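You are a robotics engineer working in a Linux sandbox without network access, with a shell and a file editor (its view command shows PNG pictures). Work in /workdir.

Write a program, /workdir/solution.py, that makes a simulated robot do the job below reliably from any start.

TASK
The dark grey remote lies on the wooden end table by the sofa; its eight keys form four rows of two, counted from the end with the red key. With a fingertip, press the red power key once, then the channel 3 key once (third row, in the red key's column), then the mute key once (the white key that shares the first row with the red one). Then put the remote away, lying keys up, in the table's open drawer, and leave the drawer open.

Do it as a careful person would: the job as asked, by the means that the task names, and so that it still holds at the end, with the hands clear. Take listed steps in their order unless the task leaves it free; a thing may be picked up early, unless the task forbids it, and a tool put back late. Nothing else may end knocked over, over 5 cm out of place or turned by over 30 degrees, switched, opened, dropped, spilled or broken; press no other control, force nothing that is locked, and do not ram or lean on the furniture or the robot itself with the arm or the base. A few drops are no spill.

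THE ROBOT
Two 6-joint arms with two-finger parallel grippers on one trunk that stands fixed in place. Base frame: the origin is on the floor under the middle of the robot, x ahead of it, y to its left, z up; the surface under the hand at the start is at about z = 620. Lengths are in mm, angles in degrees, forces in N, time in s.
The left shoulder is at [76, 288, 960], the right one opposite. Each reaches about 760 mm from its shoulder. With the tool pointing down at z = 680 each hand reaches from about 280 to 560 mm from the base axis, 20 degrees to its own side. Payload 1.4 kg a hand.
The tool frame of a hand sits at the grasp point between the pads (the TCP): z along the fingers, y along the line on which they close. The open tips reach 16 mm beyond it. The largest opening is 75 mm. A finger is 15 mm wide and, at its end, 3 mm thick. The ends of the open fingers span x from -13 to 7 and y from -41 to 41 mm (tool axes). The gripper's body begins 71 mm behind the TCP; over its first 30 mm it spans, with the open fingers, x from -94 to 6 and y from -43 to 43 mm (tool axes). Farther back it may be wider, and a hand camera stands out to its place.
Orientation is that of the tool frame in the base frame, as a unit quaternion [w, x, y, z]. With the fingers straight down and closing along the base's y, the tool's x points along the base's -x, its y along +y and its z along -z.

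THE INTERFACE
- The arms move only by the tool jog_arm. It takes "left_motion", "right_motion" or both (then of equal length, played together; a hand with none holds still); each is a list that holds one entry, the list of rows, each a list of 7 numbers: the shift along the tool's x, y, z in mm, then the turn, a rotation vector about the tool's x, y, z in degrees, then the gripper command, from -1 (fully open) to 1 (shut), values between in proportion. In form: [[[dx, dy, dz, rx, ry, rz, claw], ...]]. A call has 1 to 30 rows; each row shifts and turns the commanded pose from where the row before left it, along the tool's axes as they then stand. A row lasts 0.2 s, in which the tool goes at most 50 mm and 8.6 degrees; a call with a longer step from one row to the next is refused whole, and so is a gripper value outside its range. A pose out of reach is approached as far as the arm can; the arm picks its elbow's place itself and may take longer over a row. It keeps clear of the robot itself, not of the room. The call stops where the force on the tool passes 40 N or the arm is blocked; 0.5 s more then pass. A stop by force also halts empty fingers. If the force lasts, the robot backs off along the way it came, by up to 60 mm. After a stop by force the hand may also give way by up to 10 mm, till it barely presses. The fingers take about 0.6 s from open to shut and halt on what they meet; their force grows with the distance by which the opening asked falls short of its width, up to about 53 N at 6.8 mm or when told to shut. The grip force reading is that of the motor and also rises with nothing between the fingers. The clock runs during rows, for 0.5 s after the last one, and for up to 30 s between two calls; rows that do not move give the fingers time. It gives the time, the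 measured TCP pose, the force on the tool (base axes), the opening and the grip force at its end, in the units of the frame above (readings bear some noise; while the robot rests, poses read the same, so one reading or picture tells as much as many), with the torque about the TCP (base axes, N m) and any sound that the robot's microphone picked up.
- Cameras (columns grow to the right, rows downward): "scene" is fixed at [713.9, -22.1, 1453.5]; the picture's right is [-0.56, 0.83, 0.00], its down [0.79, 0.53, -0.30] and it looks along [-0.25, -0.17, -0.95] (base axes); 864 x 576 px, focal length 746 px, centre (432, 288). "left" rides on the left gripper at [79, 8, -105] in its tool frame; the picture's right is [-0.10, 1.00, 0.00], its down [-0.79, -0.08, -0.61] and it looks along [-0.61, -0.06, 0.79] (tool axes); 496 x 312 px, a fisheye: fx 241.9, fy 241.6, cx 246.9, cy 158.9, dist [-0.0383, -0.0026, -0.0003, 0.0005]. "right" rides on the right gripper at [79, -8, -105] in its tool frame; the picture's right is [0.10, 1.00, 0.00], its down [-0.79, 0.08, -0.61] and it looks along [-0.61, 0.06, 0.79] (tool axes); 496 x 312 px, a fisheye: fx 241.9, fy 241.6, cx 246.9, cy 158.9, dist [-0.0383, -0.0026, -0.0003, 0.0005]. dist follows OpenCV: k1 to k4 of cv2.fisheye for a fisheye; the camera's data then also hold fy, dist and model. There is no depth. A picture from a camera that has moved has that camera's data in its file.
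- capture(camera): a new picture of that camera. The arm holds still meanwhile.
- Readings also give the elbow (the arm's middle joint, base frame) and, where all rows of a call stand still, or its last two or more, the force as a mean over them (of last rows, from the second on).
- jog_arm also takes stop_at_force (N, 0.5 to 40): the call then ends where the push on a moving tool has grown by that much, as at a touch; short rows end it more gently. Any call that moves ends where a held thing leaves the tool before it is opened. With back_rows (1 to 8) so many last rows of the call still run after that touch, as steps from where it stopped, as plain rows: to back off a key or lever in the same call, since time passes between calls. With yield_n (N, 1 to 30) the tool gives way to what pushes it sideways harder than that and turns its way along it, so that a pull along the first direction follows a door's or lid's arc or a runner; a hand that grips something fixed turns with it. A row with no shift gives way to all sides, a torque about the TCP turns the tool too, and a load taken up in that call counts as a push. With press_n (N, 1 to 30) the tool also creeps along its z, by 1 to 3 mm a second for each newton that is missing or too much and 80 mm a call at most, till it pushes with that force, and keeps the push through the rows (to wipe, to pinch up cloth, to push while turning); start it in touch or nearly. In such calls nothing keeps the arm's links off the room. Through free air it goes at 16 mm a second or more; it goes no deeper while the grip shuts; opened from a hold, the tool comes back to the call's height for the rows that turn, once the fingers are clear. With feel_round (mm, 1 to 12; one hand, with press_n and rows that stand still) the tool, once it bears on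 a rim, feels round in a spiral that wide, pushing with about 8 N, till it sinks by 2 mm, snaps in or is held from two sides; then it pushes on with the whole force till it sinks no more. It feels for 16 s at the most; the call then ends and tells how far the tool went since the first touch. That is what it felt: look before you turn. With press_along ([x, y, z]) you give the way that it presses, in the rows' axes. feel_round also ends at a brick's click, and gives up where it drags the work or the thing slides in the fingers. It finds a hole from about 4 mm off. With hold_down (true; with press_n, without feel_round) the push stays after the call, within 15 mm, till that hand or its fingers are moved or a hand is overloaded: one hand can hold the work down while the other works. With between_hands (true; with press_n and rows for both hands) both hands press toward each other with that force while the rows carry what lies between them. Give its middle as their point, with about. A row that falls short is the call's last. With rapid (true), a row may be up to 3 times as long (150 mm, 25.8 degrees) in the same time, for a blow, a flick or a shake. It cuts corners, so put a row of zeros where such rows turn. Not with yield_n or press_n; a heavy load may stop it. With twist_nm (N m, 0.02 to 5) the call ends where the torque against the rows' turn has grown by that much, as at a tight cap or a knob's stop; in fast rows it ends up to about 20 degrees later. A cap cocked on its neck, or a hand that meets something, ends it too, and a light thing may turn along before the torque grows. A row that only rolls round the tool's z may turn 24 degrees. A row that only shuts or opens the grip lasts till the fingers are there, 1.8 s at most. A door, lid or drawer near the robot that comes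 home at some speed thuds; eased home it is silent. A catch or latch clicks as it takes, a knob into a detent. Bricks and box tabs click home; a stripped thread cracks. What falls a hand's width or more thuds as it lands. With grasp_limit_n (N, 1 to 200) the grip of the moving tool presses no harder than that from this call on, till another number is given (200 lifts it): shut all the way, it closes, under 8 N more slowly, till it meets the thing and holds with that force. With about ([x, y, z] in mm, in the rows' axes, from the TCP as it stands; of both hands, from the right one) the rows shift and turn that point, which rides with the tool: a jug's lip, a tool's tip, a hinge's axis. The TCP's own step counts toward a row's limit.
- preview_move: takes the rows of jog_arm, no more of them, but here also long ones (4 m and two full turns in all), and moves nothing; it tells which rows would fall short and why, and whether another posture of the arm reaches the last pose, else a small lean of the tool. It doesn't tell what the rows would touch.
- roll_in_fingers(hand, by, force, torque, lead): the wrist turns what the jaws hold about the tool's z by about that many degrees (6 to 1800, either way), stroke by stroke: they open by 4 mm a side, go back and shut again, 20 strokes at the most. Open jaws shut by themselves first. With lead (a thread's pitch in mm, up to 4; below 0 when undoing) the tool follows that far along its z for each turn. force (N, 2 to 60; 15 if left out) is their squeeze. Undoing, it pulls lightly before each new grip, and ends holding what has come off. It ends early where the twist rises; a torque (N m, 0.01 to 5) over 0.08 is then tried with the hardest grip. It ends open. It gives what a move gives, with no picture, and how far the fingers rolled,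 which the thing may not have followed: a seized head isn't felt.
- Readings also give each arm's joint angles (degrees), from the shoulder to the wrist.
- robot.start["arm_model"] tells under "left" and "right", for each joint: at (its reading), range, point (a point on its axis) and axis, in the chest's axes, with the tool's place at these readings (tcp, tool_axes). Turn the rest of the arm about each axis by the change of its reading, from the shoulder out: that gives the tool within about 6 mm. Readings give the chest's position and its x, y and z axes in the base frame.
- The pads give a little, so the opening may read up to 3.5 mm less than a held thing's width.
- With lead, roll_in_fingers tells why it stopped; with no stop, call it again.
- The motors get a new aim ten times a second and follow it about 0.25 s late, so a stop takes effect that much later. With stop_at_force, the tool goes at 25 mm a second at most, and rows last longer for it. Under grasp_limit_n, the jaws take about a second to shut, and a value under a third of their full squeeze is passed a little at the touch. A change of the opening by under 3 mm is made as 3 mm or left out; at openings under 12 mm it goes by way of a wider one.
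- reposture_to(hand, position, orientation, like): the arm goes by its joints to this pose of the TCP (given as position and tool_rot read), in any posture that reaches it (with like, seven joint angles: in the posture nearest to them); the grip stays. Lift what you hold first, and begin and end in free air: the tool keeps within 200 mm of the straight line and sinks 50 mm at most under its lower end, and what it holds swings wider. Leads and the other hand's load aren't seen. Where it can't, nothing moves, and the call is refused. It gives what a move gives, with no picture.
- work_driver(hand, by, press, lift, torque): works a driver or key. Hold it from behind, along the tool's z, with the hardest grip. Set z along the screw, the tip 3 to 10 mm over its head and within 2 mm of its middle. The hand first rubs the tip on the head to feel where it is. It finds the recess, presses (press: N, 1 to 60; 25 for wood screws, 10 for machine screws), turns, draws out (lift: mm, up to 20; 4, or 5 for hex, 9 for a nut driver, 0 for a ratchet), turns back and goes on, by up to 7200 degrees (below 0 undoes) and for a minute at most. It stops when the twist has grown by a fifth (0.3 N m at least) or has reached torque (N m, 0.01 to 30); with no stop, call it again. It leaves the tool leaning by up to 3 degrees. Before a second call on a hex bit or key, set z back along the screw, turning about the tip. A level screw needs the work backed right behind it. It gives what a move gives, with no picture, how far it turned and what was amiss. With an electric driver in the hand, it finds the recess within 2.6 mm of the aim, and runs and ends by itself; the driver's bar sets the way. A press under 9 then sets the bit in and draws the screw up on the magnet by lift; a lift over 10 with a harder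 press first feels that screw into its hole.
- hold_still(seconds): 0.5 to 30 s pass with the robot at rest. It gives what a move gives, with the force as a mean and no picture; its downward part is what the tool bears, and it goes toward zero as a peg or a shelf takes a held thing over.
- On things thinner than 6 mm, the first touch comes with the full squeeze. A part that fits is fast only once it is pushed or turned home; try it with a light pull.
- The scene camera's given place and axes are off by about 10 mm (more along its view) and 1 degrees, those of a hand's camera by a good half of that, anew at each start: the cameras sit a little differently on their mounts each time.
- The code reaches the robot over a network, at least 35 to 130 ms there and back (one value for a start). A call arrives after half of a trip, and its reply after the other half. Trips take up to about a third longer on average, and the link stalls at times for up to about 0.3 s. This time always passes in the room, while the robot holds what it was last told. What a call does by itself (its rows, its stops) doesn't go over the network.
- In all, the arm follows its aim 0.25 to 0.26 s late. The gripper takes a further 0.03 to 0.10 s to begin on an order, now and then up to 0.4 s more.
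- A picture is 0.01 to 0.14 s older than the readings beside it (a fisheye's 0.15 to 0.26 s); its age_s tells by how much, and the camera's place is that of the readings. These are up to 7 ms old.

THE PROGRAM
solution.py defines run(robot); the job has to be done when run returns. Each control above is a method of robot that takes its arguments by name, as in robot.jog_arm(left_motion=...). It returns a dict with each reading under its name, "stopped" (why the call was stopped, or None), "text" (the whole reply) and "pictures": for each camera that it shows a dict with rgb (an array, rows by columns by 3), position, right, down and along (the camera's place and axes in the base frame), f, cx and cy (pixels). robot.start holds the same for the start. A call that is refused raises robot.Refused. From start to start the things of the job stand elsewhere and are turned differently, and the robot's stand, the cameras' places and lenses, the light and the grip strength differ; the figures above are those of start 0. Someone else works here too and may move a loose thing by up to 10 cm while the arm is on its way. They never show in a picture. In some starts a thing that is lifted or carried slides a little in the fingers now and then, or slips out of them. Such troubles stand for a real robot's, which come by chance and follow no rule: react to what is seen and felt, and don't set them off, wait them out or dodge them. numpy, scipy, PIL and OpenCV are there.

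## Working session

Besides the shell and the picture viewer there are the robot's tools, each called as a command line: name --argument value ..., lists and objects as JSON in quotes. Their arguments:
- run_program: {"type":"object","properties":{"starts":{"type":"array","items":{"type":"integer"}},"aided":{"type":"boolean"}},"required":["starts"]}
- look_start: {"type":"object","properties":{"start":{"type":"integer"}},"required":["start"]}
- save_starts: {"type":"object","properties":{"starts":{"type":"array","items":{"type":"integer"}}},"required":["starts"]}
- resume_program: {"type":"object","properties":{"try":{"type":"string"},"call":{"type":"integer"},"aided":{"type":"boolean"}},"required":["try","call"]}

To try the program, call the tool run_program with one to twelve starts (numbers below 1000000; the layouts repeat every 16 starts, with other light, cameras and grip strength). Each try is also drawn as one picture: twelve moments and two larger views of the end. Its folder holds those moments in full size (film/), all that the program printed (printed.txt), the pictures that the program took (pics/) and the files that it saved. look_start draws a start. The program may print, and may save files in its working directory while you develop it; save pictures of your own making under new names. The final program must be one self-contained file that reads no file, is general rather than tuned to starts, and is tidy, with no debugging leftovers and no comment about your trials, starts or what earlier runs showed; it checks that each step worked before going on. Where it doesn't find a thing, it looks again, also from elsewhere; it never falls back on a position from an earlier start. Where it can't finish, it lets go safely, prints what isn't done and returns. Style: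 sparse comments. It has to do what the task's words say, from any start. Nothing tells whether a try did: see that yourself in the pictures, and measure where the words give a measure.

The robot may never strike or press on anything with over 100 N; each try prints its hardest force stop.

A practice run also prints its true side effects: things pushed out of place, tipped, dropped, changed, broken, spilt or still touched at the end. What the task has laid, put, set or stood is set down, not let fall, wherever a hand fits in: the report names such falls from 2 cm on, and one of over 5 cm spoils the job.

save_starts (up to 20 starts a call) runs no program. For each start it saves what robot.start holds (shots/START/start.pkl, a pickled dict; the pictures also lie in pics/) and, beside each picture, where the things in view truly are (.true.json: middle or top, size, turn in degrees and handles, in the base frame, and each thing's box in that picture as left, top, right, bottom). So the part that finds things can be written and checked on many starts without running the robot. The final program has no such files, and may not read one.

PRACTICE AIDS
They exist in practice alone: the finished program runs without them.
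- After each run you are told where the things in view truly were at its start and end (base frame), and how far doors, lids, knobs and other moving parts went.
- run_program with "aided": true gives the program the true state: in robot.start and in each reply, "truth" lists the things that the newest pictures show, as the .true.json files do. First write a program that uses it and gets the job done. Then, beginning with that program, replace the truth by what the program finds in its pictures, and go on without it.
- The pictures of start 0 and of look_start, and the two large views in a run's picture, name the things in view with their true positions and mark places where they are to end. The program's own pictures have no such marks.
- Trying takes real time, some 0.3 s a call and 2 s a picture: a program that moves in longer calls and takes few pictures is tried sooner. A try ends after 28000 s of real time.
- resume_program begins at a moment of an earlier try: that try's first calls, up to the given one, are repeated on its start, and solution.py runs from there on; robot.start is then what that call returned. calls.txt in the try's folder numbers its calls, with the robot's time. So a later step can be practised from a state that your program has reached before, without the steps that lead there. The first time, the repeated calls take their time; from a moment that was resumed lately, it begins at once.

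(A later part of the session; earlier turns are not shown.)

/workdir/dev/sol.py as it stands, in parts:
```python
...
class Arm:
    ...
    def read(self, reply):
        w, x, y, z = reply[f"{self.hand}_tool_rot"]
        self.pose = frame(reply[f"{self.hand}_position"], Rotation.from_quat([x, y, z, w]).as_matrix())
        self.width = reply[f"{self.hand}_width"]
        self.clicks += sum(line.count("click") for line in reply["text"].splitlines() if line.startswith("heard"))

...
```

View /workdir/dev/ends.jpg

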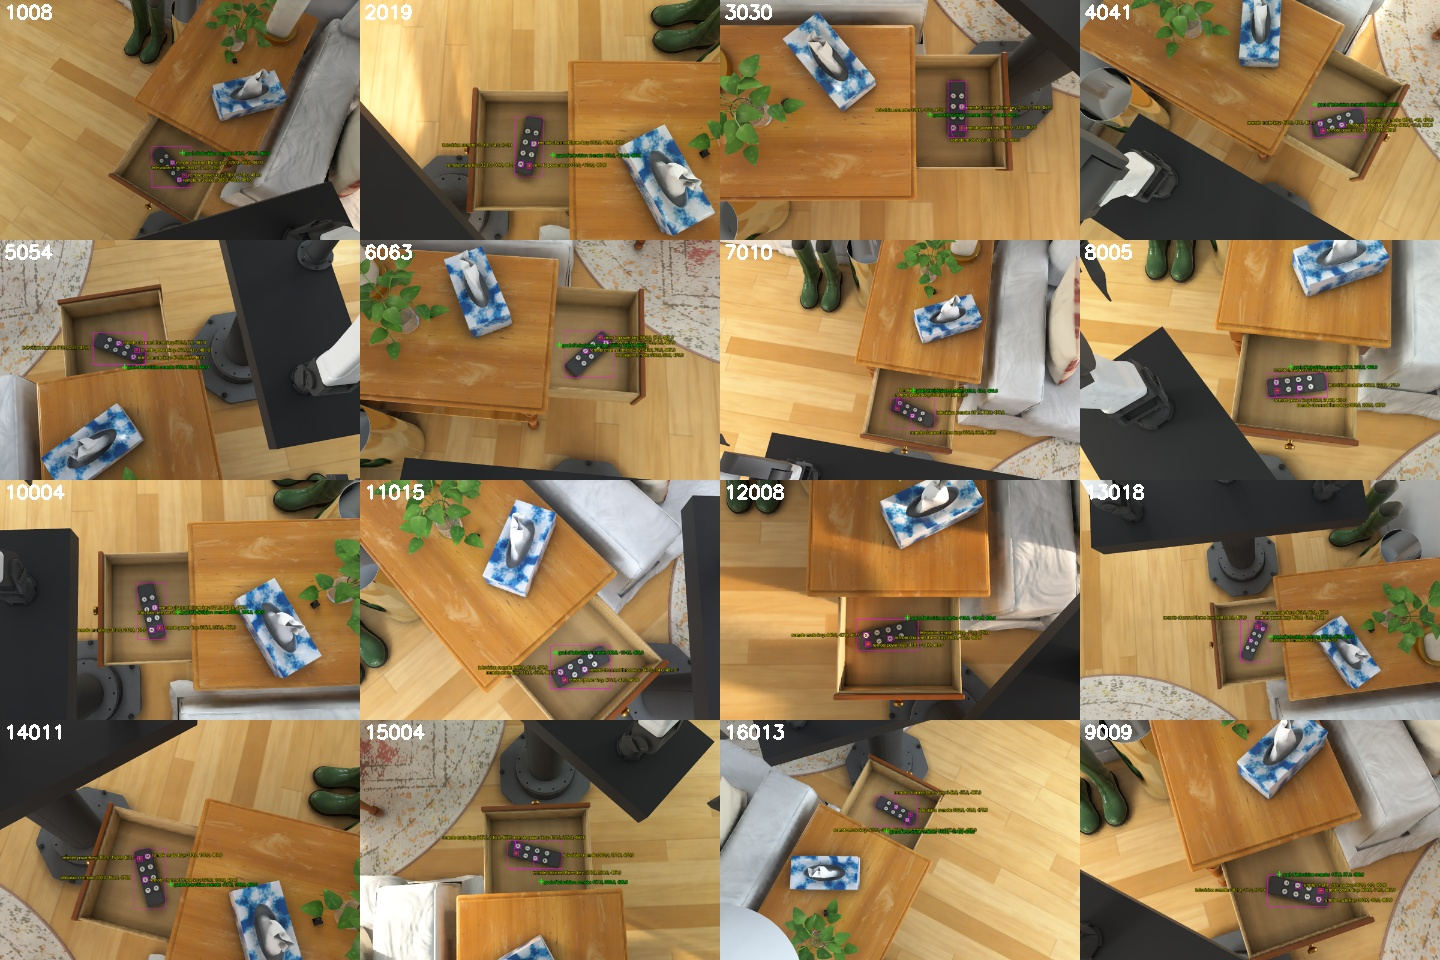

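run_program --starts '[115,133]' --aided true

```text
start 115: the program ran to its end; ended at 194 s after 116 calls; force stops 0; side effects: none; picture: runs/024_start115/film.png
truly, at the start (base frame, mm): remote power key middle [569.0, -90.0, 641.0], slid to -0.0 (shut 0.0, open 2.0); remote channel three key middle [598.0, -152.0, 641.0], slid to -0.0 (shut 0.0, open 2.0); remote mute key middle [593.0, -79.0, 641.0], slid to -0.0 (shut 0.0, open 2.0); television remote middle [607.0, -141.0, 629.0], turned 25.0 degrees; inside of the end table drawer top [410.0, -134.0, 466.0], turned -135.0 degrees; paper tissue middle [544.0, -382.0, 736.0], turned -108.0 degrees; tissue box middle [544.0, -382.0, 655.0], turned -108.0 degrees; remote back key middle [613.0, -182.0, 641.0], slid to -0.0 (shut 0.0, open 2.0); remote channel one key middle [584.0, -121.0, 641.0], slid to -0.0 (shut 0.0, open 2.0); remote next key middle [636.0, -171.0, 641.0], slid to -0.0 (shut 0.0, open 2.0); remote channel four key middle [622.0, -141.0, 641.0], slid to -0.0 (shut 0.0, open 2.0); remote channel two key middle [607.0, -110.0, 641.0], slid to -0.0 (shut 0.0, open 2.0); rooted pothos cutting middle [756.0, -452.0, 727.0], turned 135.0 degrees; cutting jar middle [757.0, -453.0, 673.0], turned 135.0 degrees; end table drawer middle [368.0, -92.0, 501.0], slid to 310.0 (shut 0.0, open 315.0)
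truly, at the end (base frame, mm): remote power key middle [328.0, -126.0, 487.0], slid to -0.0 (shut 0.0, open 2.0); remote channel three key middle [384.0, -87.0, 487.0], slid to -0.0 (shut 0.0, open 2.0); remote mute key middle [314.0, -104.0, 487.0], slid to -0.0 (shut 0.0, open 2.0); television remote middle [372.0, -79.0, 475.0], turned 125.0 degrees; inside of the end table drawer top [410.0, -134.0, 466.0], turned -135.0 degrees
truly, parts that move: remote power key slides from 0 (shut) to 2 (open) mm: -0 at the start, -0 to 2 on the way, -0 at the end; remote channel three key slides from 0 (shut) to 2 (open) mm: -0 at the start, -0 to 2 on the way, -0 at the end; remote mute key slides from 0 (shut) to 2 (open) mm: -0 at the start, -0 to 2 on the way, -0 at the end; remote back key slides from 0 (shut) to 2 (open) mm: -0 at the start, -0 to -0 on the way, -0 at the end; remote channel one key slides from 0 (shut) to 2 (open) mm: -0 at the start, -0 to -0 on the way, -0 at the end; remote next key slides from 0 (shut) to 2 (open) mm: -0 at the start, -0 to -0 on the way, -0 at the end; remote channel four key slides from 0 (shut) to 2 (open) mm: -0 at the start, -0 to -0 on the way, -0 at the end; remote channel two key slides from 0 (shut) to 2 (open) mm: -0 at the start, -0 to -0 on the way, -0 at the end
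Done: press the power key
Done: press the channel 3 key
Done: press the mute key
Done: lay the remote keys up in the drawer

start 133: the program ran to its end; ended at 99 s after 65 calls; force stops 0; side effects: none; picture: runs/024_start133/film.png
truly, at the start (base frame, mm): remote power key middle [323.0, 455.0, 641.0], slid to -0.0 (shut 0.0, open 2.0); remote channel three key middle [385.0, 483.0, 641.0], slid to -0.0 (shut 0.0, open 2.0); remote mute key middle [313.0, 479.0, 641.0], slid to -0.0 (shut 0.0, open 2.0); television remote middle [375.0, 492.0, 629.0], turned 114.0 degrees; inside of the end table drawer top [417.0, 269.0, 466.0], turned -45.0 degrees; remote channel one key middle [354.0, 469.0, 641.0], slid to -0.0 (shut 0.0, open 2.0); remote channel two key middle [344.0, 493.0, 641.0], slid to -0.0 (shut 0.0, open 2.0); remote channel four key middle [375.0, 507.0, 641.0], slid to -0.0 (shut 0.0, open 2.0); remote back key middle [416.0, 497.0, 641.0], slid to -0.0 (shut 0.0, open 2.0); remote next key middle [406.0, 520.0, 641.0], slid to -0.0 (shut 0.0, open 2.0); paper tissue middle [665.0, 403.0, 736.0], turned -18.0 degrees; tissue box middle [665.0, 403.0, 655.0], turned -18.0 degrees
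truly, at the end (base frame, mm): remote power key middle [321.0, 250.0, 487.0], slid to -0.0 (shut 0.0, open 2.0); remote channel three key middle [378.0, 214.0, 487.0], slid to -0.0 (shut 0.0, open 2.0); remote mute key middle [334.0, 272.0, 487.0], slid to -0.0 (shut 0.0, open 2.0); television remote middle [380.0, 228.0, 475.0], turned 58.0 degrees; inside of the end table drawer top [417.0, 269.0, 466.0], turned -45.0 degrees
truly, parts that move: remote power key slides from 0 (shut) to 2 (open) mm: -0 at the start, -0 to 2 on the way, -0 at the end; remote channel three key slides from 0 (shut) to 2 (open) mm: -0 at the start, -0 to 2 on the way, -0 at the end; remote mute key slides from 0 (shut) to 2 (open) mm: -0 at the start, -0 to 2 on the way, -0 at the end; remote channel one key slides from 0 (shut) to 2 (open) mm: -0 at the start, -0 to -0 on the way, -0 at the end; remote channel two key slides from 0 (shut) to 2 (open) mm: -0 at the start, -0 to -0 on the way, -0 at the end; remote channel four key slides from 0 (shut) to 2 (open) mm: -0 at the start, -0 to -0 on the way, -0 at the end; remote back key slides from 0 (shut) to 2 (open) mm: -0 at the start, -0 to -0 on the way, -0 at the end; remote next key slides from 0 (shut) to 2 (open) mm: -0 at the start, -0 to -0 on the way, -0 at the end
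Done: press the power key
Done: press the channel 3 key
Done: press the mute key
Done: lay the remote keys up in the drawer
```

```bash
cd /workdir && md5sum solution.py dev/sol.py && wc -l solution.py && python3 -c "import ast;ast.parse(open('solution.py').read());print('parses')" && grep -nE "open\(|pickle|truth|dbg|imwrite|\.save\(" solution.py; grep -n "#" solution.py | head -60
```

```text
ccb7d46526bdb2bde7883e4689cde0e8  solution.py
ccb7d46526bdb2bde7883e4689cde0e8  dev/sol.py
1154 solution.py
parses
9:# Lengths in mm, angles in degrees, poses as 4x4 matrices.
13:# Remote frame: origin under its middle, y toward the red key, z up.
125:# ---------------------------------------------------------------- hand camera
127:# Outline of the +y finger of a shut hand in tool axes: (from, to, samples).
194:# ---------------------------------------------------------------- finding the remote
327:# ---------------------------------------------------------------- finding the drawer
329:# Drawer frame: origin on the room's floor under the middle of the opening, x pointing out of the table.
333:# Edges as (z, from, to, weight, sign of the step in redness along x; 0 for any step).
380:# ---------------------------------------------------------------- arm geometry
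385:# Joints: base, shoulder, elbow, wrist pitch, wrist yaw, roll. The elbow is kept well short of straight.
388:JOINT_STIFFNESS = np.array([80, 80, 80, 40, 10, 10])  # N m per radian
447:# ---------------------------------------------------------------- surroundings
532:# ---------------------------------------------------------------- planning
767:# ---------------------------------------------------------------- moving
836:# ---------------------------------------------------------------- the job
846:        self.arm = None                       # the arm at work
848:        self.remote = self.planned = None     # where it is taken to lie now, and was for the plan
849:        self.surveyed = self.sighted = None   # as last seen by the scene camera and by a hand's
858:    # -- looking
961:    # -- taking hold
1032:    # -- pressing
1058:    # -- putting away
1145:    except Exception as trouble:  # whatever it is, the hands must still let go and clear
```

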